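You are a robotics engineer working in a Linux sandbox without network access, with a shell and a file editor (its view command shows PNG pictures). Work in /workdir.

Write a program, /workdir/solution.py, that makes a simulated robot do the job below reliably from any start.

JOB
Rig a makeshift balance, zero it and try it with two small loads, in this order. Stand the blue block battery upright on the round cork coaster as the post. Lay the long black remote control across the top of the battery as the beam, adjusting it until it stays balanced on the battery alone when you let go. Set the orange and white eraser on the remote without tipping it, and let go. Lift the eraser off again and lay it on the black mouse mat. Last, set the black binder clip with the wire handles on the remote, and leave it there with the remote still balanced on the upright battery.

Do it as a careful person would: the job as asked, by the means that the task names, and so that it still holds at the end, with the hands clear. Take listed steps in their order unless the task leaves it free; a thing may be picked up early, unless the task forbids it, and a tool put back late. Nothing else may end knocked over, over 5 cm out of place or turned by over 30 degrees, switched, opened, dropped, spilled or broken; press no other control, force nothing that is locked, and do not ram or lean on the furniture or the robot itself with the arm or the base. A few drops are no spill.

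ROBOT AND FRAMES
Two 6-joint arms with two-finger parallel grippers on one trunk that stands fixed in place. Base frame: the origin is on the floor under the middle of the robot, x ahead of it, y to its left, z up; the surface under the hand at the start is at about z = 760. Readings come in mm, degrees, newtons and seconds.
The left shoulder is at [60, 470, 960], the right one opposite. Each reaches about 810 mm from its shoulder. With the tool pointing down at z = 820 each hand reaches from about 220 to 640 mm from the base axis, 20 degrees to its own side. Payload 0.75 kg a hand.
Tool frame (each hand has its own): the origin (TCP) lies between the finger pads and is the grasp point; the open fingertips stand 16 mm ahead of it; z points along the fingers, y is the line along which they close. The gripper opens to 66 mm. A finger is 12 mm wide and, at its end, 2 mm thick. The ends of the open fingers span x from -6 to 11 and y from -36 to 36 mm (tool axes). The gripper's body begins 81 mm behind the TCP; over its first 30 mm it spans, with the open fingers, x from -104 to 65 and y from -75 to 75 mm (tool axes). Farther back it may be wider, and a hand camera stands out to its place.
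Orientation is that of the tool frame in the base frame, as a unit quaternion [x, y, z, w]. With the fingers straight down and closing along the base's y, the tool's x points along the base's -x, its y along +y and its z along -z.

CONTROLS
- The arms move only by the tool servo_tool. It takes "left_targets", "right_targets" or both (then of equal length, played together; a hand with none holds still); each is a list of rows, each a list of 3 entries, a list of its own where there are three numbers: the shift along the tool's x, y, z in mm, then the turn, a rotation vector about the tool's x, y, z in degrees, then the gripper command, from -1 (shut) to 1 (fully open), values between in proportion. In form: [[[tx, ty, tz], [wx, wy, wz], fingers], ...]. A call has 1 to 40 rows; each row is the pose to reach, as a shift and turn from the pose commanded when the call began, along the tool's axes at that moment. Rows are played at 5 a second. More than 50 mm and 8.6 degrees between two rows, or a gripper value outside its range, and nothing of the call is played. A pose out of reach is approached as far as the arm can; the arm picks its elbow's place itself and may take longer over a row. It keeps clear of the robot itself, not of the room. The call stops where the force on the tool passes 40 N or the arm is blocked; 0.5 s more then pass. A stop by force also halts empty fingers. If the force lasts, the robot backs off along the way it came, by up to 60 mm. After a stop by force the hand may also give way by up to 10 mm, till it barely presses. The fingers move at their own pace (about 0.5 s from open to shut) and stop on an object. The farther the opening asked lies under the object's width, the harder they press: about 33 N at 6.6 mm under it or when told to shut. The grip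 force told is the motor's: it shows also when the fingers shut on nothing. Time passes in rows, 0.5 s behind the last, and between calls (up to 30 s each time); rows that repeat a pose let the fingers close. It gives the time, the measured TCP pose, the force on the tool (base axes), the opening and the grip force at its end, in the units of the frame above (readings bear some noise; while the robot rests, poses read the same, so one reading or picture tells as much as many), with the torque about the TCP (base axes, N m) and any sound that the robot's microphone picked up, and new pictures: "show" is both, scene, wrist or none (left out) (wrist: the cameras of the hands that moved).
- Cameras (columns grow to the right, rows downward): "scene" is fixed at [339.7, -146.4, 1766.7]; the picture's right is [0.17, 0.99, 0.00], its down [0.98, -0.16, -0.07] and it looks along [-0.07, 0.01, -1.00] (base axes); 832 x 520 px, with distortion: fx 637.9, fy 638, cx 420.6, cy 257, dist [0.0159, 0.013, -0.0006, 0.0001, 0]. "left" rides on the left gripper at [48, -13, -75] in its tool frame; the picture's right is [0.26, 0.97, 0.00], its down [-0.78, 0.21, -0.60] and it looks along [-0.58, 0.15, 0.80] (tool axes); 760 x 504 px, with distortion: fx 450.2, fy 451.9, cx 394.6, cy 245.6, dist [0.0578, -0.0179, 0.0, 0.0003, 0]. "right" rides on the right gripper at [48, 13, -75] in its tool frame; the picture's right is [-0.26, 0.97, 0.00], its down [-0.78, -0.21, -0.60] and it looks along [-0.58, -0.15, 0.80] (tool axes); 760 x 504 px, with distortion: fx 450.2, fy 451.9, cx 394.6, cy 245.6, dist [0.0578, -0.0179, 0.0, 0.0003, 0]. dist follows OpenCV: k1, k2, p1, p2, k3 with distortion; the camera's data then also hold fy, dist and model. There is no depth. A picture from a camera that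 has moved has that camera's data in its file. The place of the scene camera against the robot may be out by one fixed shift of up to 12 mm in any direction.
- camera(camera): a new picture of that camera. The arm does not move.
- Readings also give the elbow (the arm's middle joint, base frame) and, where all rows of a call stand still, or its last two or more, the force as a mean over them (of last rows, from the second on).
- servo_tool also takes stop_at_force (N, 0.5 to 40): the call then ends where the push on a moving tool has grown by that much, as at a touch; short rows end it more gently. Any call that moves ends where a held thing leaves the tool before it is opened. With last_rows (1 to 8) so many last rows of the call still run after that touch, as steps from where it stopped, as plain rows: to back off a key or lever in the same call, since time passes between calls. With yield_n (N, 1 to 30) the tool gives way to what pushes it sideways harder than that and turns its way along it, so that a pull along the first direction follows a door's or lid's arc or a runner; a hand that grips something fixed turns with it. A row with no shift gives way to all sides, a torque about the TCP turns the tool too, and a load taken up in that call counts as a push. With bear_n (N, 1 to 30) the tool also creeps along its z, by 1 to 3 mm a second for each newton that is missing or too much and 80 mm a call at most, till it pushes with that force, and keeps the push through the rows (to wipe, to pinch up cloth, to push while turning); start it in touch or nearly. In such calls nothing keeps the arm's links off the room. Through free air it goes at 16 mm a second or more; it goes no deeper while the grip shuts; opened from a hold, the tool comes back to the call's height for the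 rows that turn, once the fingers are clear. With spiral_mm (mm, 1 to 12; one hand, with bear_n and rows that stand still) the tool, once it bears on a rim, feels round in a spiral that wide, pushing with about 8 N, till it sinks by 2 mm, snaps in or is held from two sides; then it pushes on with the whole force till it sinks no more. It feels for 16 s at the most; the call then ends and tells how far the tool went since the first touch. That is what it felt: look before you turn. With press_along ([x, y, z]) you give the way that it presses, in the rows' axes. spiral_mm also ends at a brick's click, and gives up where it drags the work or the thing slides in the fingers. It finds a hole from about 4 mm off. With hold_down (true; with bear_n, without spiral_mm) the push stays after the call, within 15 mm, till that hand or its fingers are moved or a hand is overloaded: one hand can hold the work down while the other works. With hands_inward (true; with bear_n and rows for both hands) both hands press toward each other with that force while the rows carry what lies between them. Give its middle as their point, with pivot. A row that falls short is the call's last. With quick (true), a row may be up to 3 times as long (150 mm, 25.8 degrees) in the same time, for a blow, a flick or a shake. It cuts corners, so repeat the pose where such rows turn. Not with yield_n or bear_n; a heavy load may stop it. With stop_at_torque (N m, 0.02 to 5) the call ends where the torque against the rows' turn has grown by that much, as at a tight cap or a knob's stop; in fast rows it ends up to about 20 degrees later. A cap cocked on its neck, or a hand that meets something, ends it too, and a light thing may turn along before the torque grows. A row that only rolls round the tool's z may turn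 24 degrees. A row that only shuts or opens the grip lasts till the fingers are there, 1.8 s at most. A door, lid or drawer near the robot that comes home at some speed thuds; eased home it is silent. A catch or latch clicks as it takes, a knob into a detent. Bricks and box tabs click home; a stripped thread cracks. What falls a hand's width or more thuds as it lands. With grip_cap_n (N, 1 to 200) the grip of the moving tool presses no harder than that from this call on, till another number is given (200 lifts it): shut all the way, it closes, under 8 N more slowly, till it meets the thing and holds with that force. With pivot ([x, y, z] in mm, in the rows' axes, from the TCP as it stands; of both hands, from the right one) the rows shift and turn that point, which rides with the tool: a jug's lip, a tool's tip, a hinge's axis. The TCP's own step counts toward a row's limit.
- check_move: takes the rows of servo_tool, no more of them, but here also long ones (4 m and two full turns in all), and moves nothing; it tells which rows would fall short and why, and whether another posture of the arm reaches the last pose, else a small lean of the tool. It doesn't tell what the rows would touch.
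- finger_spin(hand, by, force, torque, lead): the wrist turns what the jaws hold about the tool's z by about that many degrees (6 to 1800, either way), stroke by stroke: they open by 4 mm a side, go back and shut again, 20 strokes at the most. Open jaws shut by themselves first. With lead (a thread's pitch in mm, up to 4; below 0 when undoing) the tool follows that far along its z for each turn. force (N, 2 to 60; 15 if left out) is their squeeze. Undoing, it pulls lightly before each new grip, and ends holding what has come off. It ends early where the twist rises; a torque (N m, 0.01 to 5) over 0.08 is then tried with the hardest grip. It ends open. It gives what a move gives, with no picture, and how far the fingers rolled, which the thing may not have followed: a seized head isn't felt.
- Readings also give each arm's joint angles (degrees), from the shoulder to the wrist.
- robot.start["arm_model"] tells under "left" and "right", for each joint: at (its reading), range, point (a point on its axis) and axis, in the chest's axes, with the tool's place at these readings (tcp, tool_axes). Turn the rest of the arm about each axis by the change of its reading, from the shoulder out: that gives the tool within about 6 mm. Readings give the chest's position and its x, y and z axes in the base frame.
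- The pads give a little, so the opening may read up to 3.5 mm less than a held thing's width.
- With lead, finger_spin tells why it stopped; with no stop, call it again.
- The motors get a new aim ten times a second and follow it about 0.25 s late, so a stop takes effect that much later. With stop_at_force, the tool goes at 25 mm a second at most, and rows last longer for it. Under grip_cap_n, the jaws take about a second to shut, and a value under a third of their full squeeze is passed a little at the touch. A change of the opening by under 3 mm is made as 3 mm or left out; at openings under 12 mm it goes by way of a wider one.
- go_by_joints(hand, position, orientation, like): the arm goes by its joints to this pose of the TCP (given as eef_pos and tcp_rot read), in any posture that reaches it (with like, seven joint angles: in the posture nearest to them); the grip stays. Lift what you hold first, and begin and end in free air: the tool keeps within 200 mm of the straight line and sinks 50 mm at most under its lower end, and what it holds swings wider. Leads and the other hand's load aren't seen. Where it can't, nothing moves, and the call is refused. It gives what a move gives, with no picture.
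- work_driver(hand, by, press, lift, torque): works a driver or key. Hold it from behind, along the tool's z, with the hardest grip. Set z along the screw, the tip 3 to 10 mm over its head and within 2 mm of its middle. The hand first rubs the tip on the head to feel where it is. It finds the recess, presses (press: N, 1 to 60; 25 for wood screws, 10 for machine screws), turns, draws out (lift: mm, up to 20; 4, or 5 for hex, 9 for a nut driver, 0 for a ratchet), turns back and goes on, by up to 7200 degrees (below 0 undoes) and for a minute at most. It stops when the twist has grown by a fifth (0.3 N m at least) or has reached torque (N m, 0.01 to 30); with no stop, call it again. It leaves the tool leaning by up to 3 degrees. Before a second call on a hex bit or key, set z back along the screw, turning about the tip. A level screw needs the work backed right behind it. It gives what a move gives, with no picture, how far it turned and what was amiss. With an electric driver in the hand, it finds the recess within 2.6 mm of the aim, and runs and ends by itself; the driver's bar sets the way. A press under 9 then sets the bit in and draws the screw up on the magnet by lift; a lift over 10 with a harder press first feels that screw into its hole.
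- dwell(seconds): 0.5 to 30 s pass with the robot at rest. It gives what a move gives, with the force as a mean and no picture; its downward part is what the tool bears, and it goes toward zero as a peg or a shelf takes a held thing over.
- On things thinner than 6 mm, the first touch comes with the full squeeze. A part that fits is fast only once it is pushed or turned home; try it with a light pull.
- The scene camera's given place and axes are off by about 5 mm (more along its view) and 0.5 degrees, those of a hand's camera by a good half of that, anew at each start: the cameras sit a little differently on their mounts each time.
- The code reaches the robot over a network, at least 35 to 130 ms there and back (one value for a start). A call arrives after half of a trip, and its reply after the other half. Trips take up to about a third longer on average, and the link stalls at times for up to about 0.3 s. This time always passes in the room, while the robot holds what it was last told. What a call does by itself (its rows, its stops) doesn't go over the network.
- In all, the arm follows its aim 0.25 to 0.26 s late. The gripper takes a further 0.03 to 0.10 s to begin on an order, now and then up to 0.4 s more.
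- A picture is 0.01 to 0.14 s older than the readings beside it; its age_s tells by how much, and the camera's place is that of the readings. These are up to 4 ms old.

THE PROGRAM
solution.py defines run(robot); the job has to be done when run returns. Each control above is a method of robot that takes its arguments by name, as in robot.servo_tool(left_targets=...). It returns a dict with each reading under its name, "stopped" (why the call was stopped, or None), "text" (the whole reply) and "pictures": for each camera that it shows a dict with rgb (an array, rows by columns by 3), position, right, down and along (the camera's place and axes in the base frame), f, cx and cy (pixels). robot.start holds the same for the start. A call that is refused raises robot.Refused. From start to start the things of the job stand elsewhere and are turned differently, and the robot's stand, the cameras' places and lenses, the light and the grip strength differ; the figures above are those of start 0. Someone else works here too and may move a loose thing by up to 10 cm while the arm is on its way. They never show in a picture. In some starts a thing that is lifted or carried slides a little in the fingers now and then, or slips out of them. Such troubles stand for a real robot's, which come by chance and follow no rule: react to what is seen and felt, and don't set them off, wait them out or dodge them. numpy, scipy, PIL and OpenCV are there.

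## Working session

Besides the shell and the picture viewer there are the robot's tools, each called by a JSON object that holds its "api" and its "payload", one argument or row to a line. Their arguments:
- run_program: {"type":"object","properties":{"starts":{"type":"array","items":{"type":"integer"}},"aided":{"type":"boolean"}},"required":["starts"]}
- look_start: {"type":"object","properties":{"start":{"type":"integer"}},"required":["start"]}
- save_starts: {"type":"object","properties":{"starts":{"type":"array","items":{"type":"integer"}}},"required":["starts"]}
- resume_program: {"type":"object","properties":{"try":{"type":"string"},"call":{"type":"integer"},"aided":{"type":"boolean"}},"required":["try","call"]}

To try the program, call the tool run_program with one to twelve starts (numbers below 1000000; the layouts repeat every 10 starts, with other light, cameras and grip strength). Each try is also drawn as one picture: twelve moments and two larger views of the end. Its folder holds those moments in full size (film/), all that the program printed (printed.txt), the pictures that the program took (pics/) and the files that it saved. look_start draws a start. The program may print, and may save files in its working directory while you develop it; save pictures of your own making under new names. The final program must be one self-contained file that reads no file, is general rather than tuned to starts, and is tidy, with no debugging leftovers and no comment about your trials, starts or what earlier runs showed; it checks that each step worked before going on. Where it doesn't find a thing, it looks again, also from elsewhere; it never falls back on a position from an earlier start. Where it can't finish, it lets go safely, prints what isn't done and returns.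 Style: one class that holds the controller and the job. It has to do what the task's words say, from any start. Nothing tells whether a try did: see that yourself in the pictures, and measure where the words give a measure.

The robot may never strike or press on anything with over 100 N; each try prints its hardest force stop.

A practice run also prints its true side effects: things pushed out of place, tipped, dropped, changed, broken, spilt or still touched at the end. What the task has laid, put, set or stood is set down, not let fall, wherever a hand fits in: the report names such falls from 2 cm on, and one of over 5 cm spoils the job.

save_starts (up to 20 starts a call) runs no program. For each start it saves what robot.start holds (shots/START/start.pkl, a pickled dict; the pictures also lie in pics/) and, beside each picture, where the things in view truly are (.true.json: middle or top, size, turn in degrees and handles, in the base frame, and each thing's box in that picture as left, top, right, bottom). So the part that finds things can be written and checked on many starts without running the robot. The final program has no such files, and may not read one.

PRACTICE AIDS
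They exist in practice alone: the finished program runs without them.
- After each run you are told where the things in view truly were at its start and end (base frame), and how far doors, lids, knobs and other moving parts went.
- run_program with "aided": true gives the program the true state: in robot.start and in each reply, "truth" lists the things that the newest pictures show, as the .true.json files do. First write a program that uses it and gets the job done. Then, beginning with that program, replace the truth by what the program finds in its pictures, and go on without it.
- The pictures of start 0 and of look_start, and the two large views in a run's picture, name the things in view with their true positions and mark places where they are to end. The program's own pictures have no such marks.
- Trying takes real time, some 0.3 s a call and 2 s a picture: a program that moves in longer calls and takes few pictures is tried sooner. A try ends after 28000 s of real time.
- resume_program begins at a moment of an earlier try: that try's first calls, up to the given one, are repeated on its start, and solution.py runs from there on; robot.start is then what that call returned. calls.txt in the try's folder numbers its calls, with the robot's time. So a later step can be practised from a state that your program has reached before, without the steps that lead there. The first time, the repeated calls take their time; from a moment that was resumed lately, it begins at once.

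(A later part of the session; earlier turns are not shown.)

```bash
cd /workdir; cat src/p1_helpers.py src/p1b_const.py
```

```text
"""Rig a balance from a battery and a remote control, and try it with two loads.

Lengths are in mm and angles in degrees. Poses are 4 x 4 matrices. A thing's frame lies in
the middle of its underside, with z up and y along the way the fingers close on it. A hand's
frame lies between the fingertips, with x the way its camera looks and z up the fingers.
"""
from types import SimpleNamespace as Record

import cv2
import numpy as np
from numpy.linalg import inv, norm
from scipy.ndimage import gaussian_filter1d
from scipy.spatial import ConvexHull
from scipy.spatial.transform import Rotation

RAD = np.pi / 180


# ---------------------------------------------------------------- poses

def frame(shift=(0, 0, 0), turn=(0, 0, 0)):
    pose = np.eye(4)
    pose[:3, :3] = cv2.Rodrigues(np.array(turn, float) * RAD)[0]
    pose[:3, 3] = shift
    return pose


def small(change):
    """The pose that six numbers (shift, turn) stand for."""
    return frame(change[:3], change[3:])


def numbers(pose):
    return np.r_[pose[:3, 3], Rotation.from_matrix(pose[:3, :3]).as_rotvec(degrees=True)]


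def from_axes(position, axes):
    pose = frame(position)
    left, _, right = np.linalg.svd(np.array(axes, float).T)
    pose[:3, :3] = left @ right
    return pose


def facing(position, heading, lean=0):
    """An upright pose with x along the heading; a lean tips a hand's fingers that way."""
    return frame(position, (0, 0, heading)) @ frame(turn=(0, -lean, 0))


def raised(pose, height):
    return frame((0, 0, height)) @ pose


def heading_of(pose):
    return np.arctan2(-pose[0, 1], pose[1, 1]) / RAD


def tilt_of(pose):
    return np.arccos(np.clip(pose[2, 2], -1, 1)) / RAD


def wrap(angle, period=360):
    return (angle + period / 2) % period - period / 2


def place(pose, points):
    return np.asarray(points, float) @ pose[:3, :3].T + pose[:3, 3]


def adjoint(pose):
    """Turns small motions given in the pose's own axes into motions about the origin."""
    turn = pose[:3, :3]
    return np.block([[turn, np.cross(pose[:3, 3], turn.T).T * RAD], [np.zeros((3, 3)), turn]])


def unit(vectors):
    return vectors / (norm(vectors, axis=-1, keepdims=True) + 1e-12)


# ---------------------------------------------------------------- shapes

def edge_rows(start, end, one_side, other_side, spacing):
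    """Samples of an edge: point, direction and the normals of the faces on both sides."""
    start, end = np.array(start, float), np.array(end, float)
    count = max(1, round(norm(end - start) / spacing))
    return [(start + (end - start) * (k + 0.5) / count, unit(end - start), one_side, other_side)
            for k in range(count)]


def block(length, width, height, corner, rounding, spacing):
    """A block with round upright corners and rounded edges."""
    radius = corner - rounding
    steps = np.linspace(0, 90, int(2 * np.sqrt(radius)) + 1)
    ring = [(sx * (length / 2 - corner) + radius * np.cos((90 * k + step) * RAD),
             sy * (width / 2 - corner) + radius * np.sin((90 * k + step) * RAD))
            for k, (sx, sy) in enumerate([(1, 1), (-1, 1), (-1, -1), (1, -1)]) for step in steps]
    corners = np.array([(x, y, z) for x, y in ring for z in (rounding, height - rounding)])
    hull, rows = ConvexHull(corners), []
    faces = hull.equations[:, :3]
    for one, others in enumerate(hull.neighbors):
        for k, other in enumerate(others):
            if other > one and faces[one] @ faces[other] < 0.99999:
                ends = corners[np.delete(hull.simplices[one], k)]
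                rows += edge_rows(*ends, faces[one], faces[other], spacing)
    return dict(edges=np.array(rows), rounding=rounding, size=np.array([length, width, height]))


def wireframe(lines, spacing):
    """Lines that show from every side; outward is away from each line's own middle."""
    rows = []
    for line in lines:
        line = np.array(line, float)
        for start, end in zip(line, line[1:]):
            outward = (start + end) / 2 - line.mean(axis=0)
            rows += edge_rows(start, end, outward, np.zeros(3), spacing)
    return dict(edges=np.array(rows), rounding=0)


def finger_lines(gap):
    """Each finger's outline from the camera: near edge, tip and far edge."""
    return [np.array([(-15.5, side * (gap / 2 + 21), 50), (-5.2, side * gap / 2, 0),
                      (5.2, side * gap / 2, 0), (21.8, side * (gap / 2 + 4), 50)]) for side in (-1, 1)]


def clip_lines():
    """The binder clip: its top plate, its jaws' lip and the wire handle."""
    def mirrored(half):
        return half + [(x, -y, z) for x, y, z in half[::-1]]
    return [mirrored([(-9.6, 0, 17), (-9.6, 16, 17), (5.6, 16, 14.2), (5.6, 0, 14.2)]),
            mirrored([(9.8, 16, 6.6)]),
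            mirrored([(9, 13, 7.5), (14, 5.5, 6.5), (37, 6.5, 2), (40, 4.5, 1.5), (41, 0, 1.3)])]


BRIGHT, DARK, BLUE, RED = (1, 0, 0), (-1, 0, 0), (-1, 0, 1), (1, -1.5, 0)
MAT, COASTER, BATTERY, REMOTE, ERASER, CLIP = 'mouse mat', 'coaster', 'battery', 'remote control', 'eraser', 'binder clip'
THINGS = {
    MAT: Record(**block(274, 320, 3, 22, 0, 5), colour=DARK, period=180, tint=None, spots=[]),
    COASTER: Record(**block(100, 100, 6, 50, 0.4, 4), colour=BRIGHT, period=1, tint=None, spots=[]),
    BATTERY: Record(**block(17.7, 26.6, 45.2, 2.8, 2, 1.2), colour=BLUE, period=180, tint=BLUE, spots=[(0, 0, 23)], grip=26, top=48.5, force=12),
    REMOTE: Record(**block(175, 46, 16, 12, 3, 3), colour=DARK, period=360, tint=RED, spots=[(70, 12, 17)], grip=6.5, top=17, force=18),
    ERASER: Record(**block(62, 22.3, 12, 1.6, 1.6, 1.5), colour=BRIGHT, period=180, tint=RED, spots=[(0, 0, 12)], grip=4.5, top=12, force=7),
    CLIP: Record(**wireframe(clip_lines(), 1.2), size=np.array([21, 32, 17]), colour=None, period=360, tint=None, spots=[(x, side * y, 3) for x, y in ((-20, 10), (-5, 26), (10, 24), (22, 16), (36, 15), (48, 5)) for side in (-1, 1)], grip=5.5, top=17, force=10),
}


# ---------------------------------------------------------------- pictures

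def project(view, points):
    """Pixels of points that are given in the camera's own axes."""
    x, y = (points[..., k] / np.maximum(points[..., 2], 1) for k in (0, 1))
    k1, k2, p1, p2, k3 = view.distortion
    r2 = np.minimum(x * x + y * y, 2)
    swell = 1 + r2 * (k1 + r2 * (k2 + r2 * k3))
    return np.stack([x * swell + 2 * p1 * x * y + p2 * (r2 + 2 * x * x),
                     y * swell + 2 * p2 * x * y + p1 * (r2 + 2 * y * y)], -1) * view.focal + view.centre


def sample(image, pixels):
    grid = pixels.astype(np.float32).reshape(len(pixels), -1, 2)
    return cv2.remap(image, grid, None, cv2.INTER_LINEAR).reshape(pixels.shape[:-1] + image.shape[2:])


def silhouette(shape, eye):
    """The points of a shape's outline as seen from the eye, and their outward normals."""
    points, along, one, other = shape.edges.transpose(1, 0, 2)
    sight = eye - points
    shows = (one * sight).sum(1) * (other * sight).sum(1) <= 0
    normals = unit(np.cross(along, sight))
    normals *= np.where((normals * (one + other)).sum(1) < 0, -1, 1)[:, None]
    return (points + shape.rounding * normals)[shows], normals[shows]


def match_edges(view, shape, pose, reach):
    """Looks for the shape's outline within reach pixels of where the pose puts it.

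    Gives the misses in pixels, how they change with the pose, and the number of points in sight.
    """
    eye = inv(pose) @ view.pose
    points, normals = silhouette(shape, eye[:3, 3])
    local = place(inv(eye), points)
    pixels = project(view, local)
    seen = (local[:, 2] > 30) & (sample(view.free, pixels) > 0.99)
    if not seen.any():
        return np.zeros(0), np.zeros((0, 6)), 0
    points, normals, local, pixels = points[seen], normals[seen], local[seen], pixels[seen]
    across = normals @ eye[:3, :2]
    steps = np.arange(-reach - 3, reach + 3.1, 0.5)
    lines = pixels[:, None] + steps[:, None] * unit(across)[:, None]
    profile = sample(view.rgb, lines) @ np.array(shape.colour or BRIGHT, np.float32)
    strength = -2 * gaussian_filter1d(profile, 2, order=1, mode='nearest')
    if shape.colour is None:
        strength = 3 * np.hypot(strength, 5 * gaussian_filter1d(profile, 2.5, order=2, mode='nearest'))
    strength *= (sample(view.free, lines + 3 * unit(across)[:, None]) > 0.99) & (sample(view.free, lines - 3 * unit(across)[:, None]) > 0.99)
    best = (strength * (1 - 0.5 * (steps / reach) ** 2))[:, 6:-6].argmax(axis=1) + 6
    before, peak, after = (strength[np.arange(len(best)), best + k] for k in (-1, 0, 1))
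    found = (peak > 5) & (np.minimum(before, after) > 0) & (before + after < 2 * peak)
    miss = steps[best] + np.clip(0.25 * (after - before) / np.maximum(2 * peak - before - after, 1e-6), -1, 1)
    slopes = normals * (view.focal[0] / local[:, 2] / norm(across, axis=1))[:, None]
    return miss[found], np.c_[slopes, np.cross(points, slopes) * RAD][found], len(points)


def robust_step(miss, slopes, scale, drift, spread):
    """The change of parameters that explains most misses and keeps the drift within its spread."""
    step = np.zeros(len(drift))
    for _ in range(4):
        weighted = slopes.T / (scale ** 2 + (miss - slopes @ step) ** 2)
        step = np.linalg.solve(weighted @ slopes + np.diag(spread ** -2.), weighted @ miss - drift / spread ** 2)
    return step


def fit_outline(view, shape, start, spread, reaches):
    """Draws a pose onto the picture's edges. Gives it, the matched share and the points in sight."""
    pose = start
    for reach in reaches:
        miss, slopes, count = match_edges(view, shape, pose, reach)
        pose = pose @ small(robust_step(miss, slopes, reach / 5, numbers(inv(start) @ pose), np.array(spread, float)))
    miss, _, count = match_edges(view, shape, pose, 3)
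    return pose, (abs(miss) < 1.2).sum() / max(count, 1), count


def search(view, shape, centre, radius):
    """The level pose near centre whose outline best fits the picture seen as a plan, and its score."""
    span = norm(shape.edges[:, 0, :2], axis=1).max()
    cell = max(1.0, np.sqrt(span) / 4.5)
    level = shape.size[2] / 2
    eye = view.pose[:3, 3] - centre
    stretch = shape.size[2] * norm(eye[:2]) / eye[2]
    rim, room = int((1.2 * span + stretch) / cell) + 4, int(radius / cell)
    axis = np.arange(-rim - room, rim + room + 1) * cell
    grid = np.dstack(np.meshgrid(axis, axis, [level], indexing='ij')) + centre
    pixels = project(view, place(inv(view.pose), grid))
    layer = view.rgb @ np.array(shape.colour or BRIGHT, np.float32)
    layer = cv2.GaussianBlur(layer, (0, 0), 0.4 * cell * view.focal[0] / norm(eye))
    plan = cv2.GaussianBlur(sample(layer, pixels), (0, 0), 0.9 if shape.colour else 0.5)
    rise = cv2.Sobel(plan, cv2.CV_32F, 0, 1) + 1j * cv2.Sobel(plan, cv2.CV_32F, 1, 0)
    valid = cv2.erode(sample(view.free, pixels), np.ones((5, 5))) > 0.99
    rise *= valid
    field = -rise / np.hypot(abs(rise), 40) if shape.colour else rise ** 2 / (abs(rise) ** 2 + 12 ** 2)
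    if shape.tint:
        tinted = np.clip((sample(view.rgb, pixels) @ np.array(shape.tint, np.float32) - 10) / 25, 0, 1)
        sign = cv2.dilate(tinted, np.ones((3, 3)))
    else:
        sign = (1 - 2 * abs(field)) * valid
    field = np.dstack([field.real, field.imag, sign])
    field = cv2.GaussianBlur(field.astype(np.float32), (0, 0), 0.7)
    best = (None, -1)
    for heading in np.arange(0, shape.period, 2 * cell / span / RAD):
        turn = facing((0, 0, 0), heading)
        points, normals = (place(turn, part) for part in silhouette(shape, eye @ turn[:3, :3]))
        weights = np.zeros((len(points), 3))
        angles = np.arctan2(normals[:, 1], normals[:, 0]) * (1 if shape.colour else 2)
        weights[:, :2] = np.c_[np.cos(angles), np.sin(angles)] / len(points)
        if shape.spots:
            points = np.vstack([points, place(turn, shape.spots)])
            weights = np.vstack([0.7 * weights] + [(0, 0, 0.3 / len(shape.spots))] * len(shape.spots))
        points = eye + (points - eye) * ((level - eye[2]) / (points[:, 2] - eye[2]))[:, None]
        cells = np.clip(np.rint(points[:, :2] / cell).astype(int), -rim, rim) + rim
        template = np.zeros((2 * rim + 1, 2 * rim + 1, 3), np.float32)
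        np.add.at(template, tuple(cells.T), weights)
        _, score, _, (column, row) = cv2.minMaxLoc(cv2.matchTemplate(field, template, cv2.TM_CCORR))
        if score > best[1]:
            best = (facing(centre + cell * np.array([row - room, column - room, 0]), heading), score)
    return best


JOINTS = [0, 1, 3, 4, 5, 6]
TOOL_TO_HAND = frame((4, 0, 14), (0, 180, 0))
BAND_MIDDLE = np.array([0, -0.6, 0.1, 0, -0.25, 0])
BAND_HALF = np.array([0.08, 1.1, 0.25, 0.06, 0.2, 0.04])
ARM_ERRORS = np.r_[1.5, 1.5, 1.5, 3, 3, 3, 2, 2, 5, 0.3, 0.3, 0.3, 3, 3, 3, 0.3, 0.3, 0.3]
MARK_SPREAD = np.r_[20, 20, 1e-3, 1e-3, 1e-3, 2]
VIEW_SPREAD = np.r_[0.4, 0.4, 0.4, 0.1, 0.1, 0.1]
BAND_LEARNING = np.array([0.5, 0.8, 0.5, 0.4, 0.4, 0.4])
BAND_SHARING = np.array([1, 0.4, 0.8, 1, 0.9, 1])
EASY_STRETCH, FULL_STRETCH = 560, 592
DESK = 760
CRUISE = DESK + 125
REST = {'left': facing((270, 310, 990), -35), 'right': facing((250, -200, 990), 30)}
LYING = (6, 6, 0.3, 0.1, 0.1, 8)
SURVEY = [(0, 0, 200, 30), (35, 10, 170, 40), (10, 25, 190, 10), (-25, 15, 170, 30), (-10, 0, 130, 20), (20, 5, 130, 40), (0, 30, 230, 40)]
```

```bash
cd /workdir; cat src/p2_ctl.py src/p3_move.py
```

```text
class BalanceJob:
    """Drives both arms, reads the cameras and does the job."""

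    def __init__(self, robot):
        self.robot = robot
        self.arms = [self.new_arm(name, robot.start) for name in ('left', 'right')]
        self.left, self.right = self.arms
        self.poses = {}
        self.survey_views = []

    # ------------------------------------------------------------ arm model

    def new_arm(self, name, start):
        model, chest = start['arm_model'][name], np.array(start['chest position'])
        points = np.array(model['point'])[JOINTS] + chest
        arm = Record(name=name, points=points, axes=unit(np.array(model['axis'], float)[JOINTS]),
                     zero=np.array(model['at'])[JOINTS], shoulder=points[1],
                     home=from_axes(model['tcp'] + chest, model['tool_axes']),
                     errors=np.zeros(len(ARM_ERRORS)), mounts=[], opening=66, load=None,
                     lead={side: BAND_MIDDLE + side * BAND_HALF for side in (-1, 1)})
        self.take_readings(arm, start)
        arm.command, arm.aim = arm.tool, arm.q
        picture = start['pictures'][name]
        arm.mount = inv(arm.tool) @ self.camera_as_given(picture)
        arm.fingers = inv(arm.mount) @ TOOL_TO_HAND
        return arm

    def take_readings(self, arm, reply):
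        axes = Rotation.from_quat(reply[arm.name + '_tcp_rot']).as_matrix().T
        arm.tool = from_axes(reply[arm.name + '_eef_pos'], axes)
        arm.q = self.solve(arm, arm.tool, np.array(reply[arm.name + '_joint angles'])[JOINTS])
        arm.gap = reply[arm.name + '_finger_gap']

    @staticmethod
    def chain(arm, q):
        """The tool's pose at these joint angles, and how each joint moves it."""
        pose, motions = np.eye(4), []
        for point, axis, angle in zip(arm.points, arm.axes, q - arm.zero):
            turned = pose[:3, :3] @ axis
            motions.append(np.r_[np.cross(place(pose, point), turned) * RAD, turned])
            pose = pose @ frame(point, axis * angle) @ frame(-point)
        return pose @ arm.home, np.array(motions).T

    def solve(self, arm, tool, q):
        """The joint angles near q that bring the tool to a pose."""
        for _ in range(30):
            pose, motions = self.chain(arm, q)
            miss = numbers(inv(pose) @ tool)
            if norm(miss) < 1e-3:
                break
            slopes = np.linalg.solve(adjoint(pose), motions)
            step = np.linalg.solve(slopes.T @ slopes + 1e-4 * np.eye(6), slopes.T @ miss)
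            q = q + step / max(1, abs(step).max() / 15)
        return q

    @staticmethod
    def base_of(arm):
        return frame(arm.shoulder) @ small(arm.errors[6:12]) @ frame(-arm.shoulder)

    def camera_at(self, arm, q):
        """Where the hand's camera truly is, and how that changes with the arm's errors."""
        tool, motions = self.chain(arm, q + arm.errors[:6])
        camera = self.base_of(arm) @ tool @ arm.mount @ small(arm.errors[12:])
        return camera, np.c_[motions, adjoint(frame(arm.shoulder)), adjoint(camera)]

    def hand(self, arm):
        return self.camera_at(arm, arm.q)[0] @ arm.fingers

    def joints_for(self, arm, hand, near):
        tool = inv(self.base_of(arm)) @ hand @ inv(arm.mount @ small(arm.errors[12:]) @ arm.fingers)
        return self.solve(arm, tool, near + arm.errors[:6]) - arm.errors[:6]

    # ------------------------------------------------------------ pictures

    @staticmethod
    def camera_as_given(picture):
        return from_axes(picture['position'], [picture[axis] for axis in ('right', 'down', 'along')])

    def view_of(self, picture, arm=None):
        rgb = picture['rgb'].astype(np.float32)
        free = np.zeros(rgb.shape[:2], np.float32)
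        free[2:-2, 2:-2] = 1
        view = Record(rgb=rgb, free=free, arm=arm, pose=self.camera_as_given(picture),
                      focal=np.array([picture['f'], picture['fy']]), distortion=picture['dist'],
                      centre=np.array([picture['cx'], picture['cy']]))
        if arm:
            view.q, view.pose = arm.q, self.camera_at(arm, arm.q)[0]
            view.free = free * (1 - self.finger_mask(view, arm))
        return view

    @staticmethod
    def finger_mask(view, arm):
        mask = np.zeros(view.free.shape, np.uint8)
        for line in finger_lines(arm.gap):
            near, corner, other, far = project(view, place(arm.fingers, line))
            ends = [tip + 1000 * unit(end - tip) for tip, end in ((corner, near), (other, far))]
            cv2.fillPoly(mask, [np.int32([ends[0], corner, other, ends[1], sum(ends) - corner])], 1)
        return cv2.dilate(mask, np.ones((9, 9)))

    # ------------------------------------------------------------ calibration

    def fit_fingers(self, arm):
        """Finds the fingers in the camera's frame: they alone stay dark in all its pictures."""
        views = [view for view in self.survey_views if view.arm is arm]
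        free = np.zeros_like(views[0].free)
        free[2:-2, 2:-2] = 1
        view = Record(**dict(vars(views[0]), rgb=np.max([view.rgb for view in views], axis=0), free=free, pose=np.eye(4)))
        shape = Record(**wireframe(finger_lines(arm.gap), 1), colour=DARK)
        arm.fingers, share, _ = fit_outline(view, shape, arm.fingers, (4, 4, 4, 0.3, 0.3, 0.3), (35, 25, 15, 8, 4, 3))
        return share

    def calibrate(self, reaches):
        """Fits both arms' errors, the mat and the coaster to the edges in all survey pictures."""
        views, marks, size = self.survey_views, ('mouse mat', 'coaster'), len(ARM_ERRORS)
        spread = np.r_[ARM_ERRORS, ARM_ERRORS, np.tile(MARK_SPREAD, 2), np.tile(VIEW_SPREAD, len(views))]
        for reach in reaches:
            misses, rows = [], []
            for index, view in enumerate(views):
                camera, motions = self.camera_at(view.arm, view.q)
                view.pose = camera @ small(view.slack)
                for k, name in enumerate(marks):
                    pose = self.poses[name]
                    miss, slopes, view.seen[name] = match_edges(view, THINGS[name], pose, reach if view is views[-1] else 4)
                    view.matched[name] = (abs(miss) < 1).sum()
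                    by_camera = -slopes @ inv(adjoint(pose))
                    row = np.zeros((len(miss), len(spread)))
                    row[:, size * (view.arm is self.right):][:, :size] = by_camera @ motions
                    row[:, 2 * size + 6 * k:][:, :6] = slopes
                    row[:, 2 * size + 12 + 6 * index:][:, :6] = by_camera @ adjoint(view.pose)
                    misses.append((miss, np.full(len(miss), (reach if view is views[-1] else 3) / 5)))
                    rows.append(row)
            drift = np.concatenate([arm.errors for arm in self.arms] + [np.zeros(12)] + [view.slack for view in views])
            miss, scale = np.concatenate(misses, axis=1)
            step = robust_step(miss, np.vstack(rows), scale, drift, spread)
            for arm, change in zip(self.arms, step[:2 * size].reshape(2, -1)):
                arm.errors = arm.errors + change
            changes = step[2 * size:].reshape(-1, 6)
            for name, change in zip(marks, changes):
                self.poses[name] = self.poses[name] @ small(change)
            for view, change in zip(views, changes[2:]):
                view.slack = view.slack + change

    def add_survey_view(self, view):
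        first = not any(other.arm is view.arm for other in self.survey_views)
        view.slack, view.seen, view.matched = np.zeros(6), {}, {}
        if first:
            coaster = self.poses['coaster'][:3, 3]
            pose, score = search(view, THINGS['coaster'], coaster, 80)
            if score < 0.45:
                return False
            view.slack[:3] = (coaster - pose[:3, 3]) @ view.pose[:3, :3]
        self.survey_views.append(view)
        self.calibrate((30, 20, 12, 6, 3))
        return True

    # ------------------------------------------------------------ motion

    def play(self, arm, aims, **options):
        """Plays joint aims as rows of the tool. Gives why it was stopped, if it was."""
        for first in range(0, len(aims), 40):
            part = aims[first:first + 40]
            poses = [self.chain(arm, aim)[0] for aim in part]
            changes = [numbers(inv(arm.command) @ pose).tolist() for pose in poses]
            rows = [[change[:3], change[3:], arm.opening / 33 - 1] for change in changes]
            reply = self.robot.servo_tool(**{arm.name + '_targets': rows}, **options)
            for each in self.arms:
                self.take_readings(each, reply)
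            if reply['stopped']:
                arm.command, arm.aim = arm.tool, arm.q
                return reply['stopped']
            arm.command, arm.aim = poses[-1], part[-1]
        return None

    def stretch(self, arm, hand):
        wrist = place(hand @ inv(arm.home @ TOOL_TO_HAND), arm.points[4])
        return norm(wrist - arm.shoulder)

    def lean_to_reach(self, arm, position, heading, least):
        leans = (lean for lean in range(least, 45) if self.stretch(arm, facing(position, heading, lean)) < EASY_STRETCH)
        return next(leans, 45)

    @staticmethod
    def outward(arm, position):
        away = position - arm.shoulder
        return np.arctan2(away[1], away[0]) / RAD

    def move(self, arm, goal, pace=20):
        """Goes straight to a pose of the hand.

        Friction holds each joint anywhere within a band round its aim. So the aim leads by
        the band's edge while the joint moves, and returns to the band's middle at the end.
        """
        if self.stretch(arm, goal) > FULL_STRETCH:
            raise RuntimeError(f'the {arm.name} arm cannot reach far enough')
        for _ in range(3):
            start = self.hand(arm)
            shift, turn = goal[:3, 3] - start[:3, 3], numbers(inv(start) @ goal)[3:]
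            count = int(1.6 * max(norm(shift), 4 * norm(turn)) / pace) + 1
            path = [arm.q]
            for part in (1 - np.cos(np.linspace(0, np.pi, count + 1)[1:])) / 2:
                path.append(self.joints_for(arm, frame(shift * part) @ start @ frame(turn=turn * part), path[-1]))
            path = np.array(path)
            moving = np.ptp(path, axis=0) > 0.03
            rising = np.diff(path, axis=0) > 0
            leads = np.where(moving, np.where(rising, arm.lead[1], arm.lead[-1]), arm.aim - arm.q)
            middle = (arm.lead[1] + arm.lead[-1]) / 2
            aims = [arm.q + middle + 0.8 * (leads[0] - middle), *(path[1:] + leads)]
            stopped = self.play(arm, aims + [aims[-1]] * 2 + [path[-1] + np.where(moving, middle, leads[-1])])
            if not stopped:
                short = (path[-1] - arm.q) * moving * BAND_LEARNING
                for side in (-1, 1):
                    arm.lead[side] = arm.lead[side] + short * np.where(rising[-1] == (side > 0), 1, BAND_SHARING)
                return
            if arm.load and not self.holds(arm):
                return
            pace /= 2
        raise RuntimeError(f'the {arm.name} arm was stopped: {stopped}')

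    def travel(self, arm, goal, height=None):
        """Goes to a pose of the hand by way of a height at which it clears the things."""
        start = self.hand(arm)
        pace = 10 if arm.load else 22
        height = CRUISE if height is None else height
        if norm((goal - start)[:2, 3]) > 25:
            if start[2, 3] < height - 8:
                self.move(arm, raised(start, height - start[2, 3]), pace)
            if goal[2, 3] < height - 8:
                self.move(arm, raised(goal, height - goal[2, 3]), pace)
        self.move(arm, goal, pace)

    def miss(self, arm, goal):
        """How far the hand is from a pose: ahead, sideways and upward."""
        return (self.hand(arm) - goal)[:3, 3] @ facing((0, 0, 0), heading_of(goal))[:3, :3]

    def settle(self, arm, goal, tolerance):
        for _ in range(15):
            turn = norm(numbers(inv(goal) @ self.hand(arm))[3:])
            if turn < 0.7 and (abs(self.miss(arm, goal)) < tolerance).all():
                return
            self.move(arm, goal, 6)

    def set_fingers(self, arm, opening, rows=3, **options):
        arm.opening = opening
        self.play(arm, [arm.aim] * rows, **options)

    def holds(self, arm):
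        return abs(arm.gap - THINGS[arm.load.name].size[1] + 1) < 3.5

    def shoulder_way(self, arm):
        """How the fingertips shift for each degree that the shoulder lets the arm down."""
        motion = self.chain(arm, arm.q)[1][:, 1]
        return motion[:3] + np.cross(motion[3:] * RAD, self.hand(arm)[:3, 3])

    def lower_to_touch(self, arm, goal):
        """Lets the shoulder down by a millimetre at a time until the load stands on something."""
        step = np.eye(6)[1] / -self.shoulder_way(arm)[2]
        aim = arm.aim.copy()
        aim[1] = arm.q[1] + arm.lead[1][1] - 0.25
        heights = [self.miss(arm, goal)[2]]
        while heights[-1] > -8 and len(heights) < 30:
            aim = aim + step
            self.play(arm, [aim])
            heights.append(self.miss(arm, goal)[2])
            stalled = len(heights) > 4 and heights[-5] - heights[-1] < 0.7
            if stalled and (heights[0] - heights[-1] > 1.5 or len(heights) > 9):
                break
        self.note('touch', np.array(heights), 'lead', arm.aim[1] - arm.q[1], arm.lead[1][1])
        aim = aim.copy()
        aim[1] = arm.q[1] + (arm.lead[1][1] + arm.lead[-1][1]) / 2
        self.play(arm, [aim] * 2)
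        return heights[-1] > -8

    def note(self, *words):
        pass

    def check(self, *words):
        pass

    def rest(self, arm):
        self.travel(arm, REST[arm.name])
```

```bash
cd /workdir; cat src/p4_job.py dev/harness.py
```

```text
    # ------------------------------------------------------------ finding things

    def look(self, arm=None):
        name = arm.name if arm else 'scene'
        return self.view_of(self.robot.camera(camera=name)['pictures'][name], arm)

    def vantage(self, arm, point, heading, lean, distance):
        """The hand's pose from which the point shows just beyond the fingertips."""
        back = frame(distance * unit(inv(arm.fingers)[:3, 3]))
        while lean < 45 and self.stretch(arm, facing(point, heading, lean) @ back) > EASY_STRETCH:
            lean += 2
        return facing(point, heading, lean) @ back

    def on_mat(self, position, margin=0):
        return (abs(place(inv(self.poses[MAT]), position)[:2]) < THINGS[MAT].size[:2] / 2 - margin).all()

    def grounded(self, name, pose):
        """The pose let down on to the desk, the mat or the coaster, whichever lies under it."""
        height = DESK
        if self.on_mat(pose[:3, 3]):
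            height += THINGS[MAT].size[2]
        if name != COASTER and norm((pose - self.poses[COASTER])[:2, 3]) < THINGS[COASTER].size[0] / 2:
            height += THINGS[COASTER].size[2]
        return raised(pose, height - pose[2, 3])

    def measure(self, view, name, pose, reach=12, spread=LYING):
        """The thing's pose near this one, or None where the picture does not bear it out."""
        pose, share, count = fit_outline(view, THINGS[name], pose, spread, (reach, reach * 0.6, 4, 3))
        self.note('measure', name, share, count)
        return pose if share > 0.45 and count > 25 else None

    def spot(self, view, name, near, radius):
        pose, score = search(view, THINGS[name], self.grounded(name, near)[:3, 3], radius)
        self.note('spot', name, view.arm and view.arm.name, score, pose[:3, 3], heading_of(pose))
        return self.grounded(name, pose) if score > 0.3 else None

    def guesses(self, arm, name):
        """Places at which to look for a thing: where it was, where the scene camera has it, and round about."""
        last = self.poses.get(name)
        if last is not None:
            yield last, 0
        self.rest(arm)
        middle = self.poses[MAT] if last is None else last
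        seen = self.spot(self.look(), name, middle, 170)
        if seen is not None:
            yield seen, 20
        for k, way in enumerate(range(0, 360, 60)):
            yield facing(middle[:3, 3], self.outward(arm, middle[:3, 3]) + way) @ frame((75, 0, 0)), (-20, 20)[k % 2]

    def locate(self, arm, name):
        """Finds a thing with the camera of the hand that is to deal with it."""
        span = THINGS[name].size[0]
        for pose, swing in self.guesses(arm, name):
            for _ in range(3):
                point = pose[:3, 3]
                heading = self.grip_heading(arm, pose) if name == REMOTE and not swing else self.outward(arm, point) + swing
                self.travel(arm, self.vantage(arm, point, heading, 5, 120 + 0.4 * span), None)
                view = self.look(arm)
                pose = self.spot(view, name, pose, 70)
                pose = None if pose is None else self.measure(view, name, pose)
                if pose is None:
                    break
                if norm(pose[:3, 3] - point) < 30:
                    self.poses[name] = pose
                    self.check(name, pose)
                    return pose
        raise RuntimeError(f'the {name} was not found')

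    def grip_heading(self, arm, pose):
        outward = self.outward(arm, pose[:3, 3])
        return outward + wrap(heading_of(pose) - outward, 180)

    # ------------------------------------------------------------ taking and setting down

    def grip_pose(self, arm, name, pose, lean):
        return facing(place(pose, (0, 0, THINGS[name].grip)), self.grip_heading(arm, pose), lean)

    def take(self, arm, name, lean):
        thing = THINGS[name]
        for _ in range(4):
            pose = self.locate(arm, name)
            arm.opening = thing.size[1] + 14
            self.travel(arm, raised(self.grip_pose(arm, name, pose, lean), thing.top - thing.grip + 20))
            pose = self.measure(self.look(arm), name, pose)
            if pose is not None and self.close_on(arm, name, pose, lean):
                return
        raise RuntimeError(f'the {name} could not be picked up')

    def close_on(self, arm, name, pose, lean):
        thing, goal = THINGS[name], self.grip_pose(arm, name, pose, lean)
        self.check(name, pose)
        self.settle(arm, raised(goal, thing.top - thing.grip + 8), (2.5, 1.5, 3))
        self.settle(arm, raised(goal, 5), (2, 1, 2))
        self.settle(arm, goal, (1.5, 0.6, 0.8))
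        again = self.measure(self.look(arm), name, pose)
        self.note('at grip', again is not None and numbers(inv(pose) @ again))
        self.set_fingers(arm, 0, 7, grip_cap_n=thing.force)
        held = inv(self.hand(arm)) @ pose
        self.note('closed', numbers(held), arm.gap)
        arm.load = Record(name=name, pose=held)
        view = self.look(arm)
        again = self.measure(view, name, pose)
        self.note('in hand', again is not None and numbers(inv(self.hand(arm)) @ again))
        x, _, z = held[:3, 3]
        pitch = np.arctan2(held[0, 2], held[2, 2]) / RAD
        arm.load.pose = frame((x, 0, z), (0, pitch, 0)) @ frame(turn=(0, 0, 180 * (held[1, 1] < 0)))
        self.move(arm, raised(self.hand(arm), 15), 5)
        self.check(name, self.hand(arm) @ arm.load.pose, self.look(arm))
        return self.holds(arm)

    def set_down(self, arm, position, heading, height, tolerance=(2, 0.7, 1)):
        name = arm.load.name
        target = facing(position, heading - heading_of(arm.load.pose))
        goal = target @ inv(arm.load.pose)
        self.travel(arm, raised(goal, 15), goal[2, 3] - position[2] + height)
        self.check(name, self.hand(arm) @ arm.load.pose, self.look(arm))
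        if name == REMOTE:
            self.look(self.right)
        if not self.holds(arm):
            raise RuntimeError(f'the {name} slipped out')
        way = self.shoulder_way(arm)
        self.settle(arm, raised(goal, 8), (2, 1.5, 2))
        self.settle(arm, frame(way * 4 / way[2]) @ goal, tolerance)
        self.lower_to_touch(arm, goal)
        self.note('down', self.miss(arm, goal))
        pose = self.hand(arm) @ arm.load.pose
        self.check(name, pose, self.look(arm))
        self.set_fingers(arm, THINGS[name].size[1] + 12, 6)
        arm.load = None
        self.check(name, pose, self.look(arm))
        self.poses[name] = raised(pose, position[2] - pose[2, 3])
        self.move(arm, raised(self.hand(arm), THINGS[name].top - THINGS[name].grip + 20), 6)
        self.check(name, pose, self.look(arm))

    # ------------------------------------------------------------ the job

    def survey(self):
        for arm in self.arms:
            self.move(arm, frame((REST[arm.name] - self.hand(arm))[:3, 3]) @ self.hand(arm))
            self.rest(arm)
        view = self.look()
        self.poses[MAT], score = search(view, THINGS[MAT], np.array([420, 0, DESK]), 300)
        self.poses[COASTER], score = search(view, THINGS[COASTER], self.poses[MAT][:3, 3] + (0, 0, 3), 180)
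        for name in (BATTERY, ERASER, CLIP, REMOTE):
            pose = self.spot(view, name, frame((420, 0, DESK)) if name == REMOTE else self.poses[MAT], 300 if name == REMOTE else 130)
            if pose is not None:
                self.poses[name] = pose
        for arm in self.arms:
            point = self.poses[COASTER][:3, 3].copy()
            for swing, lean, distance, aside in SURVEY:
                heading = self.outward(arm, point) + (swing if arm is self.right else -swing)
                toward = unit(self.poses[MAT][:3, 3] - point)
                self.travel(arm, self.vantage(arm, point + aside * toward, heading, lean, distance))
                self.add_survey_view(self.look(arm))
                self.note('survey', self.hand(arm)[:3, 3], self.survey_views[-1].matched, self.survey_views[-1].seen)
            self.note('fingers', self.fit_fingers(arm), numbers(inv(TOOL_TO_HAND) @ arm.mount @ arm.fingers))
            if arm is self.left:
                self.rest(arm)
        self.calibrate((3, 3))
        self.check('calibrated')

    def stand_battery(self):
        arm = self.right
        top = place(self.poses[COASTER], (0, 0, THINGS[COASTER].size[2]))
        heading = self.outward(self.left, top) + 90
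        self.take(arm, BATTERY, self.lean_to_reach(arm, top + (0, 0, 40), heading, 15))
        self.set_down(arm, top, heading, top[2] + 25, (2, 2, 1))
        arm.opening = 66
        self.travel(arm, self.vantage(arm, top + (0, 0, 35), heading, 35, 175))
        self.poses[BATTERY] = self.measure(self.look(arm), BATTERY, self.poses[BATTERY])
        self.check(BATTERY, self.poses[BATTERY])

    def lay_remote(self):
        arm = self.left
        top = place(self.poses[BATTERY], (0, 0, THINGS[BATTERY].top))
        heading = self.grip_heading(arm, self.poses[BATTERY] @ frame(turn=(0, 0, 90)))
        lean = self.lean_to_reach(arm, top + (0, 0, 15), heading, 15)
        self.travel(arm, facing(top + (0, 0, 20), heading, lean) @ frame((-10, 0, 0)))
        post = self.measure(self.look(arm), BATTERY, self.poses[BATTERY], 20, (4, 4, 0.7, 0.2, 0.2, 5))
        self.check(BATTERY, post)
        top = place(post, (0, 0, THINGS[BATTERY].top))
        self.take(arm, REMOTE, lean)
        self.set_down(arm, top, heading, top[2] + 15, (2, 0.5, 1))
        self.look(self.right)
        arm.opening = 66
        self.rest(arm)
        self.check(REMOTE, self.poses[REMOTE], self.look(self.right))

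    def load_beam(self, name):
        arm = self.right
        top = place(self.poses[BATTERY], (0, 0, THINGS[BATTERY].top + THINGS[REMOTE].top))
        heading = self.grip_heading(arm, self.poses[BATTERY])
        lean = self.lean_to_reach(arm, top + (0, 0, 15), heading, 15)
        self.take(arm, name, lean)
        home = self.poses[name]
        self.set_down(arm, top, heading, top[2] + 15, (1, 1.5, 1))
        arm.opening = 66
        self.travel(arm, self.vantage(arm, top, heading, 15, 130))
        self.check(name, self.poses[name], self.look(arm))
        self.check(REMOTE, self.poses[REMOTE])
        return home, lean

    def try_eraser(self):
        arm = self.right
        home, lean = self.load_beam(ERASER)
        arm.opening = THINGS[ERASER].size[1] + 14
        self.travel(arm, raised(self.grip_pose(arm, ERASER, self.poses[ERASER], lean), 28))
        pose = self.measure(self.look(arm), ERASER, self.poses[ERASER])
        self.close_on(arm, ERASER, self.poses[ERASER] if pose is None else pose, lean)
        self.check(REMOTE, self.poses[REMOTE])
        self.set_down(arm, home[:3, 3], self.grip_heading(arm, home), self.poses[ERASER][2, 3] + 15, (3, 3, 1))

    def run(self):
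        self.survey()
        self.stand_battery()
        self.lay_remote()
        self.try_eraser()
        self.load_beam(CLIP)
        self.rest(self.right)
        self.check(REMOTE, self.poses[REMOTE], self.look())


def run(robot):
    BalanceJob(robot).run()


# ======== dev harness ========
import pickle, traceback, time
np.set_printoptions(suppress=True,linewidth=250,precision=2,floatmode='fixed',sign=' ',legacy='1.25')
TN={'mouse mat':'mouse mat','coaster':'coaster','battery':'block battery','remote control':'remote control','eraser':'eraser','binder clip':'binder clip'}
class Spy:
    def __init__(s,r):
        s.r=r; s.start=r.start; s.Refused=r.Refused; s.log=[dict(r.start,call='start')]; s.truth={}; s.f=open('trace.txt','w'); s.clock=0; s.job=None; s.upd(r.start)
    def upd(s,o):
        for t in o.get('truth') or []:
            if t['name'] in TN.values():
                old=s.truth.get(t['name']); s.truth[t['name']]=dict(t,n=len(s.log)-1)
    def __getattr__(s,k):
        def f(**kw):
            o=getattr(s.r,k)(**kw); d={a:b for a,b in o.items() if a!='text'}; d['call']=k; d['kw']=kw
            if o.get('pictures') and s.job:
                d['state']=dict(poses=dict(s.job.poses),arms={a.name:dict(vars(a)) for a in s.job.arms})
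            s.log.append(d); s.upd(o); s.clock=o.get('clock',s.clock)
            if o.get('stopped'): print('  STOP',len(s.log)-1,k,o['stopped'],file=s.f)
            for l in o['text'].splitlines():
                if 'sound' in l or 'hear' in l: print('  SOUND',len(s.log)-1,l,file=s.f)
            return o
        return f
class Dev(BalanceJob):
    off=np.eye(4)
    def note(s,*w):
        print('%3d %5.0f'%(len(s.robot.log)-1,s.robot.clock),*[('%.2f'%x if isinstance(x,(float,np.floating)) else x) for x in w],file=s.robot.f,flush=True)
    def tp(s,n):
        t=s.robot.truth.get(TN[n])
        if t is None: return None
        p=facing([*t['centre'][:2],t['centre'][2]-t['size'][2]/2],t['yaw']+(0 if n=='eraser' else 90))
        return p@frame((-15,0,0)) if n==CLIP else p
    def check(s,name,pose=None,*a):
        if not s.robot.truth: return s.note('check',name,None if pose is None else np.r_[pose[:3,3],heading_of(pose)])
        if name=='calibrated':
            c=s.tp(COASTER); y=wrap(heading_of(s.poses[MAT])-heading_of(s.tp(MAT)),180); y=wrap(heading_of(s.poses[MAT])+1.2,180)
            s.off=frame(s.poses[COASTER][:3,3],(0,0,y))@frame(-c[:3,3]); s.note('frame off',(s.poses[COASTER]-c)[:3,3],y)
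            for a in s.arms: s.note(a.name,a.errors)
            return
        t=s.robot.truth.get(TN[name])
        if t is None or pose is None: return s.note('check',name,'none')
        d=inv(pose)@s.off@s.tp(name)
        s.note('   TRUE',name,'true-est',d[:3,3].round(1),'yaw %.0f'%wrap(heading_of(d),180),'tilt %s/%.1f'%(t['tilt'],tilt_of(pose)),t['centre'],'age',len(s.robot.log)-1-t['n'])
def run(robot):
    spy=Spy(robot); job=Dev(spy); spy.job=job; t0=time.time()
    try: job.run()
    except Exception: traceback.print_exc(); traceback.print_exc(file=spy.f)
    finally:
        print('calls',len(spy.log),'pictures',sum(1 for d in spy.log if d.get('pictures')),'real %.0f s'%(time.time()-t0)); spy.f.close()
        for d in spy.log:
            for p in (d.get('pictures') or {}).values(): p['rgb']=None
        pickle.dump(spy.log,open('log.pkl','wb'))
```

```bash
cd /workdir; cat runs/012_start0/trace.txt; ls runs/012_start0 runs/012_start0/pics | head -100
```

```text
  5    15 spot battery None 0.87 [ 400.53 -193.62  763.00] 8.94
  5    15 spot eraser None 0.97 [317.87 -60.72 763.00] 91.60
  5    15 spot binder clip None 0.37 [ 403.42 -194.46  763.00] 3.98
  5    15 spot remote control None 0.91 [ 278.43  160.03  763.00] -95.22
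  7    25 survey [321.19 -25.28 923.97] {'mouse mat': 112, 'coaster': 43} {'mouse mat': 137, 'coaster': 53}
  9    29 survey [ 399.03    5.44  886.87] {'mouse mat': 100, 'coaster': 53} {'mouse mat': 127, 'coaster': 58}
 11    32 survey [ 335.26   46.62  876.09] {'mouse mat': 110, 'coaster': 52} {'mouse mat': 143, 'coaster': 58}
 14    37 survey [308.35 -58.36 886.59] {'mouse mat': 66, 'coaster': 51} {'mouse mat': 90, 'coaster': 56}
 17    42 survey [349.85 -42.63 861.54] {'mouse mat': 68, 'coaster': 51} {'mouse mat': 95, 'coaster': 55}
 21    49 survey [381.15 -30.17 860.48] {'mouse mat': 75, 'coaster': 46} {'mouse mat': 101, 'coaster': 50}
 24    54 survey [ 287.29   31.27  896.32] {'mouse mat': 122, 'coaster': 50} {'mouse mat': 152, 'coaster': 58}
 24    54 fingers 0.76 [ 1.18 -0.15 -4.13  0.17  0.04 -0.08]
 27    63 survey [ 341.42 -142.24  942.61] {'mouse mat': 91, 'coaster': 44} {'mouse mat': 103, 'coaster': 58}
 29    67 survey [ 391.88 -206.24  896.79] {'mouse mat': 73, 'coaster': 39} {'mouse mat': 95, 'coaster': 58}
 31    70 survey [ 326.39 -188.25  882.98] {'mouse mat': 81, 'coaster': 53} {'mouse mat': 99, 'coaster': 58}
 33    74 survey [ 312.33 -121.55  885.53] {'mouse mat': 82, 'coaster': 50} {'mouse mat': 96, 'coaster': 58}
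 35    77 survey [ 369.38 -109.05  876.67] {'mouse mat': 67, 'coaster': 47} {'mouse mat': 75, 'coaster': 58}
 39    84 survey [ 384.92 -162.44  873.95] {'mouse mat': 70, 'coaster': 47} {'mouse mat': 85, 'coaster': 58}
 42    89 survey [ 278.75 -228.77  891.47] {'mouse mat': 135, 'coaster': 50} {'mouse mat': 151, 'coaster': 58}
 42    89 fingers 0.84 [-1.77 -2.55 -3.59 -0.36 -0.13 -0.15]
 42    89 frame off [ 4.69  0.26 -0.00] 0.13
 42    89 left [-1.02 -0.14  0.47  2.88 -1.30 -0.45  0.02 -0.06  1.04  0.09 -0.29  0.04  0.97 -0.41 -4.04 -0.29 -0.13 -0.10]
 42    89 right [-0.85  0.07 -0.45  1.89 -0.59 -0.93 -0.02  0.06 -0.77  0.32  0.28 -0.03  1.63  1.20 -2.53 -0.10  0.08  0.04]
 45    94 spot battery right 0.78 [ 411.53 -180.62  763.00] 8.94
 45    94 measure battery 0.98 128
 45    94    TRUE battery true-est [ 1.50  0.80 -0.60] yaw -0 tilt 0/0.1 [410.0, -180.0, 787.0] age 0
 49   102 measure battery 0.98 108
 49   102    TRUE battery true-est [ 1.70  0.50 -0.00] yaw 0 tilt 0/0.1 [410.0, -180.0, 787.0] age 0
 53   109 measure battery 0.86 128
 53   109 at grip [-0.47  0.37 -0.25  0.05  0.07 -0.49]
 54   112 closed [ -6.90  -0.47 -24.86   0.01  14.88  -0.35] 25.80
 55   112 measure battery 0.85 74
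 55   112 in hand [ -6.93  -0.01 -25.02  -0.09  14.97  -0.39]
 57   115    TRUE battery true-est [ 1.60  0.40  0.50] yaw 0 tilt 0/0.3 [409.0, -180.0, 799.0] age 0
 61   125    TRUE battery true-est [ 1.10  1.30 -0.60] yaw -0 tilt 0/0.3 [431.0, -58.0, 808.0] age 0
 69   133 touch [ 4.65  4.46  1.46  1.36  1.26  1.16  1.06] lead 0.29 0.26
 70   134 down [ 0.61  0.15  0.85]
 71   134    TRUE battery true-est [ 1.50  0.90  0.20] yaw -0 tilt 0/0.3 [431.0, -58.0, 794.0] age 0
 73   136    TRUE battery true-est [ 1.50  1.00 -0.80] yaw -0 tilt 0/0.3 [431.0, -58.0, 793.0] age 0
 75   140    TRUE battery true-est [ 1.50  1.00 -0.80] yaw -0 tilt 0/0.3 [431.0, -58.0, 793.0] age 0
 78   146 measure battery 0.95 128
 78   146    TRUE battery true-est [-0.70  0.80  0.20] yaw 2 tilt 0/0.3 [431.0, -58.0, 793.0] age 0
 81   156 measure battery 0.90 107
 81   156    TRUE battery true-est [-0.00  1.80  1.20] yaw -0 tilt 0/0.3 [431.0, -58.0, 793.0] age 0
 84   165 spot remote control left 0.89 [ 294.85  166.19  760.00] -95.22
 84   165 measure remote control 0.57 129
 84   165    TRUE remote control true-est [ 2.00 -0.30  0.60] yaw 0 tilt 0/0.0 [290.0, 168.0, 769.0] age 0
 87   171 measure remote control 0.75 88
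 87   171    TRUE remote control true-est [-2.90  0.70  2.50] yaw 0 tilt 0/0.1 [290.0, 168.0, 769.0] age 0
 91   177 measure remote control 0.95 99
 91   177 at grip [ 1.87  0.46  0.54  0.03 -0.16 -0.02]
 92   180 closed [-2.67 -0.71 -5.78  0.02 27.17  0.23] 45.40
 93   180 measure remote control 0.92 86
 93   180 in hand [ 1.08  0.30 -6.47  0.06 26.91  0.16]
 95   182    TRUE remote control true-est [-2.40  0.90  2.70] yaw 0 tilt 0/0.4 [289.0, 167.0, 781.0] age 0
 99   196    TRUE remote control true-est [-2.30  0.20  2.90] yaw 0 tilt 0/0.4 [431.0, -56.0, 840.0] age 0
120   218 touch [ 3.73  3.73  3.71  3.71  2.84  2.65  2.55  1.85 -1.67 -1.67 -1.77 -1.77 -1.77] lead 0.63 0.39
121   218 down [ 0.08 -0.52 -1.77]
122   218    TRUE remote control true-est [-2.50  1.20  2.90] yaw 0 tilt 0/0.4 [431.0, -57.0, 826.0] age 0
124   220    TRUE remote control true-est [-3.10  0.30  2.90] yaw 0 tilt 0/0.4 [430.0, -57.0, 826.0] age 0
126   224    TRUE remote control true-est [-3.10  0.30  2.90] yaw 0 tilt 0/0.4 [430.0, -57.0, 826.0] age 0
130   233    TRUE remote control true-est [-3.10  0.30  1.10] yaw 0 tilt 0/0.4 [430.0, -57.0, 826.0] age 0
132   237 spot eraser right 0.94 [336.40 -49.60 763.00] 87.02
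132   237 measure eraser 0.73 116
132   237    TRUE eraser true-est [-0.50  0.90 -0.30] yaw 0 tilt 0/0.0 [330.0, -50.0, 769.0] age 0
135   244 measure eraser 0.60 86
135   244    TRUE eraser true-est [ 0.70  1.30 -0.70] yaw 0 tilt 0/0.1 [330.0, -50.0, 769.0] age 0
140   251 measure eraser 0.70 115
140   251 at grip [ 0.40 -0.14 -0.28 -0.01 -0.05  0.44]
141   254 closed [-1.37  0.63 -4.64 -0.08 14.85  0.01] 21.70
142   254 measure eraser 0.82 73
142   254 in hand [-0.36 -0.41 -4.93 -0.21 14.73 -0.59]
144   257    TRUE eraser true-est [ 1.60  1.20 -0.10] yaw -0 tilt 1/0.6 [330.0, -50.0, 779.0] age 0
148   270    TRUE eraser true-est [ 2.30  1.50  0.00] yaw 0 tilt 0/0.4 [433.0, -56.0, 856.0] age 0
162   283 touch [ 4.28  4.29  4.19  4.07  3.97  3.76  3.57  2.57  0.05 -0.05 -0.05 -0.05 -0.06] lead 0.61 0.07
163   284 down [-0.59 -0.44 -0.16]
164   284    TRUE eraser true-est [ 1.90  0.80 -0.10] yaw 0 tilt 0/0.3 [433.0, -57.0, 840.0] age 0
166   286    TRUE eraser true-est [ 2.40  1.70 -0.10] yaw 0 tilt 0/0.3 [433.0, -56.0, 840.0] age 0
168   289    TRUE eraser true-est [ 2.40  1.70 -0.10] yaw 0 tilt 0/0.3 [433.0, -56.0, 840.0] age 0
171   294    TRUE eraser true-est [ 2.40  1.70 -0.30] yaw 0 tilt 0/0.3 [433.0, -56.0, 840.0] age 0
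171   294    TRUE remote control true-est [-2.50  1.20  1.10] yaw 0 tilt 0/0.4 [431.0, -57.0, 826.0] age 0
174   298 measure eraser 0.64 90
174   298    TRUE eraser true-est [ 1.00  1.70 -0.40] yaw 0 tilt 0/0.3 [433.0, -56.0, 840.0] age 0
181   309 measure eraser 0.58 116
181   309 at grip [ 0.43  0.06 -0.34  0.00 -0.04  0.58]
182   312 closed [-0.90  0.05 -4.30  0.00 15.17  0.27] 21.50
183   312 measure eraser 0.63 73
183   312 in hand [-0.67 -0.47 -4.73 -0.15 15.13 -0.67]
185   314    TRUE eraser true-est [ 0.80  1.80 -0.10] yaw -0 tilt 0/0.3 [433.0, -55.0, 856.0] age 0
185   314    TRUE remote control true-est [-2.50  1.20  1.10] yaw 0 tilt 0/0.4 [431.0, -57.0, 826.0] age 0
189   328    TRUE eraser true-est [ 0.40  1.40 -0.40] yaw -1 tilt 0/0.3 [329.0, -50.0, 783.0] age 0
200   339 touch [ 4.50  4.00  3.39  2.48  0.66  0.45  0.35  0.35  0.15] lead 0.71 0.51
201   340 down [ 0.61 -0.28  0.55]
202   340    TRUE eraser true-est [ 0.90  1.10 -0.90] yaw -0 tilt 0/0.3 [330.0, -48.0, 769.0] age 0
204   342    TRUE eraser true-est [ 0.90  1.10 -0.90] yaw -0 tilt 0/0.3 [330.0, -48.0, 769.0] age 0
206   345    TRUE eraser true-est [ 0.90  1.10 -0.90] yaw -0 tilt 0/0.3 [330.0, -48.0, 769.0] age 0
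210   354 spot binder clip right 0.41 [ 333.70 -174.54  763.00] 87.49
210   354 measure binder clip 0.79 177
214   360 spot binder clip right 0.50 [ 335.34 -173.59  763.00] 91.47
214   360 measure binder clip 0.78 177
214   360    TRUE binder clip true-est [-1.10 -0.20 -0.80] yaw 1 tilt 0/0.1 [330.0, -160.0, 771.0] age 0
218   369 measure binder clip 0.58 177
218   369    TRUE binder clip true-est [-1.00  0.90 -1.10] yaw 1 tilt 0/0.3 [330.0, -160.0, 771.0] age 0
224   378 measure binder clip 0.45 177
224   378 at grip False
225   381 closed [-1.15  0.89 -5.78  0.08 14.65 -0.31] 31.40
226   381 measure binder clip 0.45 143
226   381 in hand [-1.61 -0.64 -5.44  0.17 14.47  0.41]
228   384    TRUE binder clip true-est [-0.90  0.70 -0.40] yaw 1 tilt 0/0.2 [331.0, -160.0, 786.0] age 0
232   397    TRUE binder clip true-est [-0.80  2.00 -0.90] yaw -0 tilt 0/0.5 [443.0, -49.0, 854.0] age 0
243   408 touch [ 4.50  2.38  2.08  0.69 -0.02 -0.12 -0.12 -0.12 -0.12] lead 0.37 0.03
244   409 down [-0.54 -0.48 -0.02]
245   409    TRUE binder clip true-est [-1.00  1.30 -0.80] yaw 0 tilt 0/0.4 [443.0, -50.0, 842.0] age 0
247   411    TRUE binder clip true-est [ 1.80  1.90 -2.70] yaw 0 tilt 5/0.4 [445.0, -48.0, 840.0] age 0
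249   414    TRUE binder clip true-est [ 1.80  1.90 -2.70] yaw 0 tilt 5/0.4 [445.0, -48.0, 840.0] age 0
252   419    TRUE binder clip true-est [ 1.80  1.90 -2.80] yaw 0 tilt 5/0.4 [445.0, -48.0, 840.0] age 0
252   419    TRUE remote control true-est [-2.50  1.20  1.10] yaw 0 tilt 0/0.4 [431.0, -57.0, 826.0] age 0
254   423    TRUE remote control true-est [-2.50  1.20  1.10] yaw 0 tilt 0/0.4 [431.0, -57.0, 826.0] age 0
runs/012_start0:
calls.txt
film
film.png
log.pkl
pics
printed.txt
solution.py
trace.txt

runs/012_start0/pics:
000_left.json
000_left.png
000_right.json
000_right.png
000_scene.json
000_scene.png
007_scene.json
007_scene.png
010_left.json
010_left.png
012_left.json
012_left.png
015_left.json
015_left.png
019_left.json
019_left.png
022_left.json
022_left.png
028_left.json
028_left.png
032_left.json
032_left.png
036_right.json
036_right.png
039_right.json
039_right.png
041_right.json
041_right.png
044_right.json
044_right.png
046_right.json
046_right.png
051_right.json
051_right.png
055_right.json
055_right.png
059_right.json
059_right.png
064_right.json
064_right.png
069_right.json
069_right.png
071_right.json
071_right.png
074_right.json
074_right.png
079_right.json
079_right.png
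090_right.json
090_right.png
092_right.json
092_right.png
095_right.json
095_right.png
098_right.json
098_right.png
102_left.json
102_left.png
106_left.json
106_left.png
109_left.json
109_left.png
114_left.json
114_left.png
116_left.json
116_left.png
118_left.json
118_left.png
124_left.json
124_left.png
125_right.json
125_right.png
149_left.json
149_left.png
151_left.json
151_left.png
153_left.json
153_left.png
154_right.json
154_right.png
158_right.json
158_right.png
160_right.json
160_right.png
163_right.json
163_right.png
169_right.json
169_right.png
171_right.json
```

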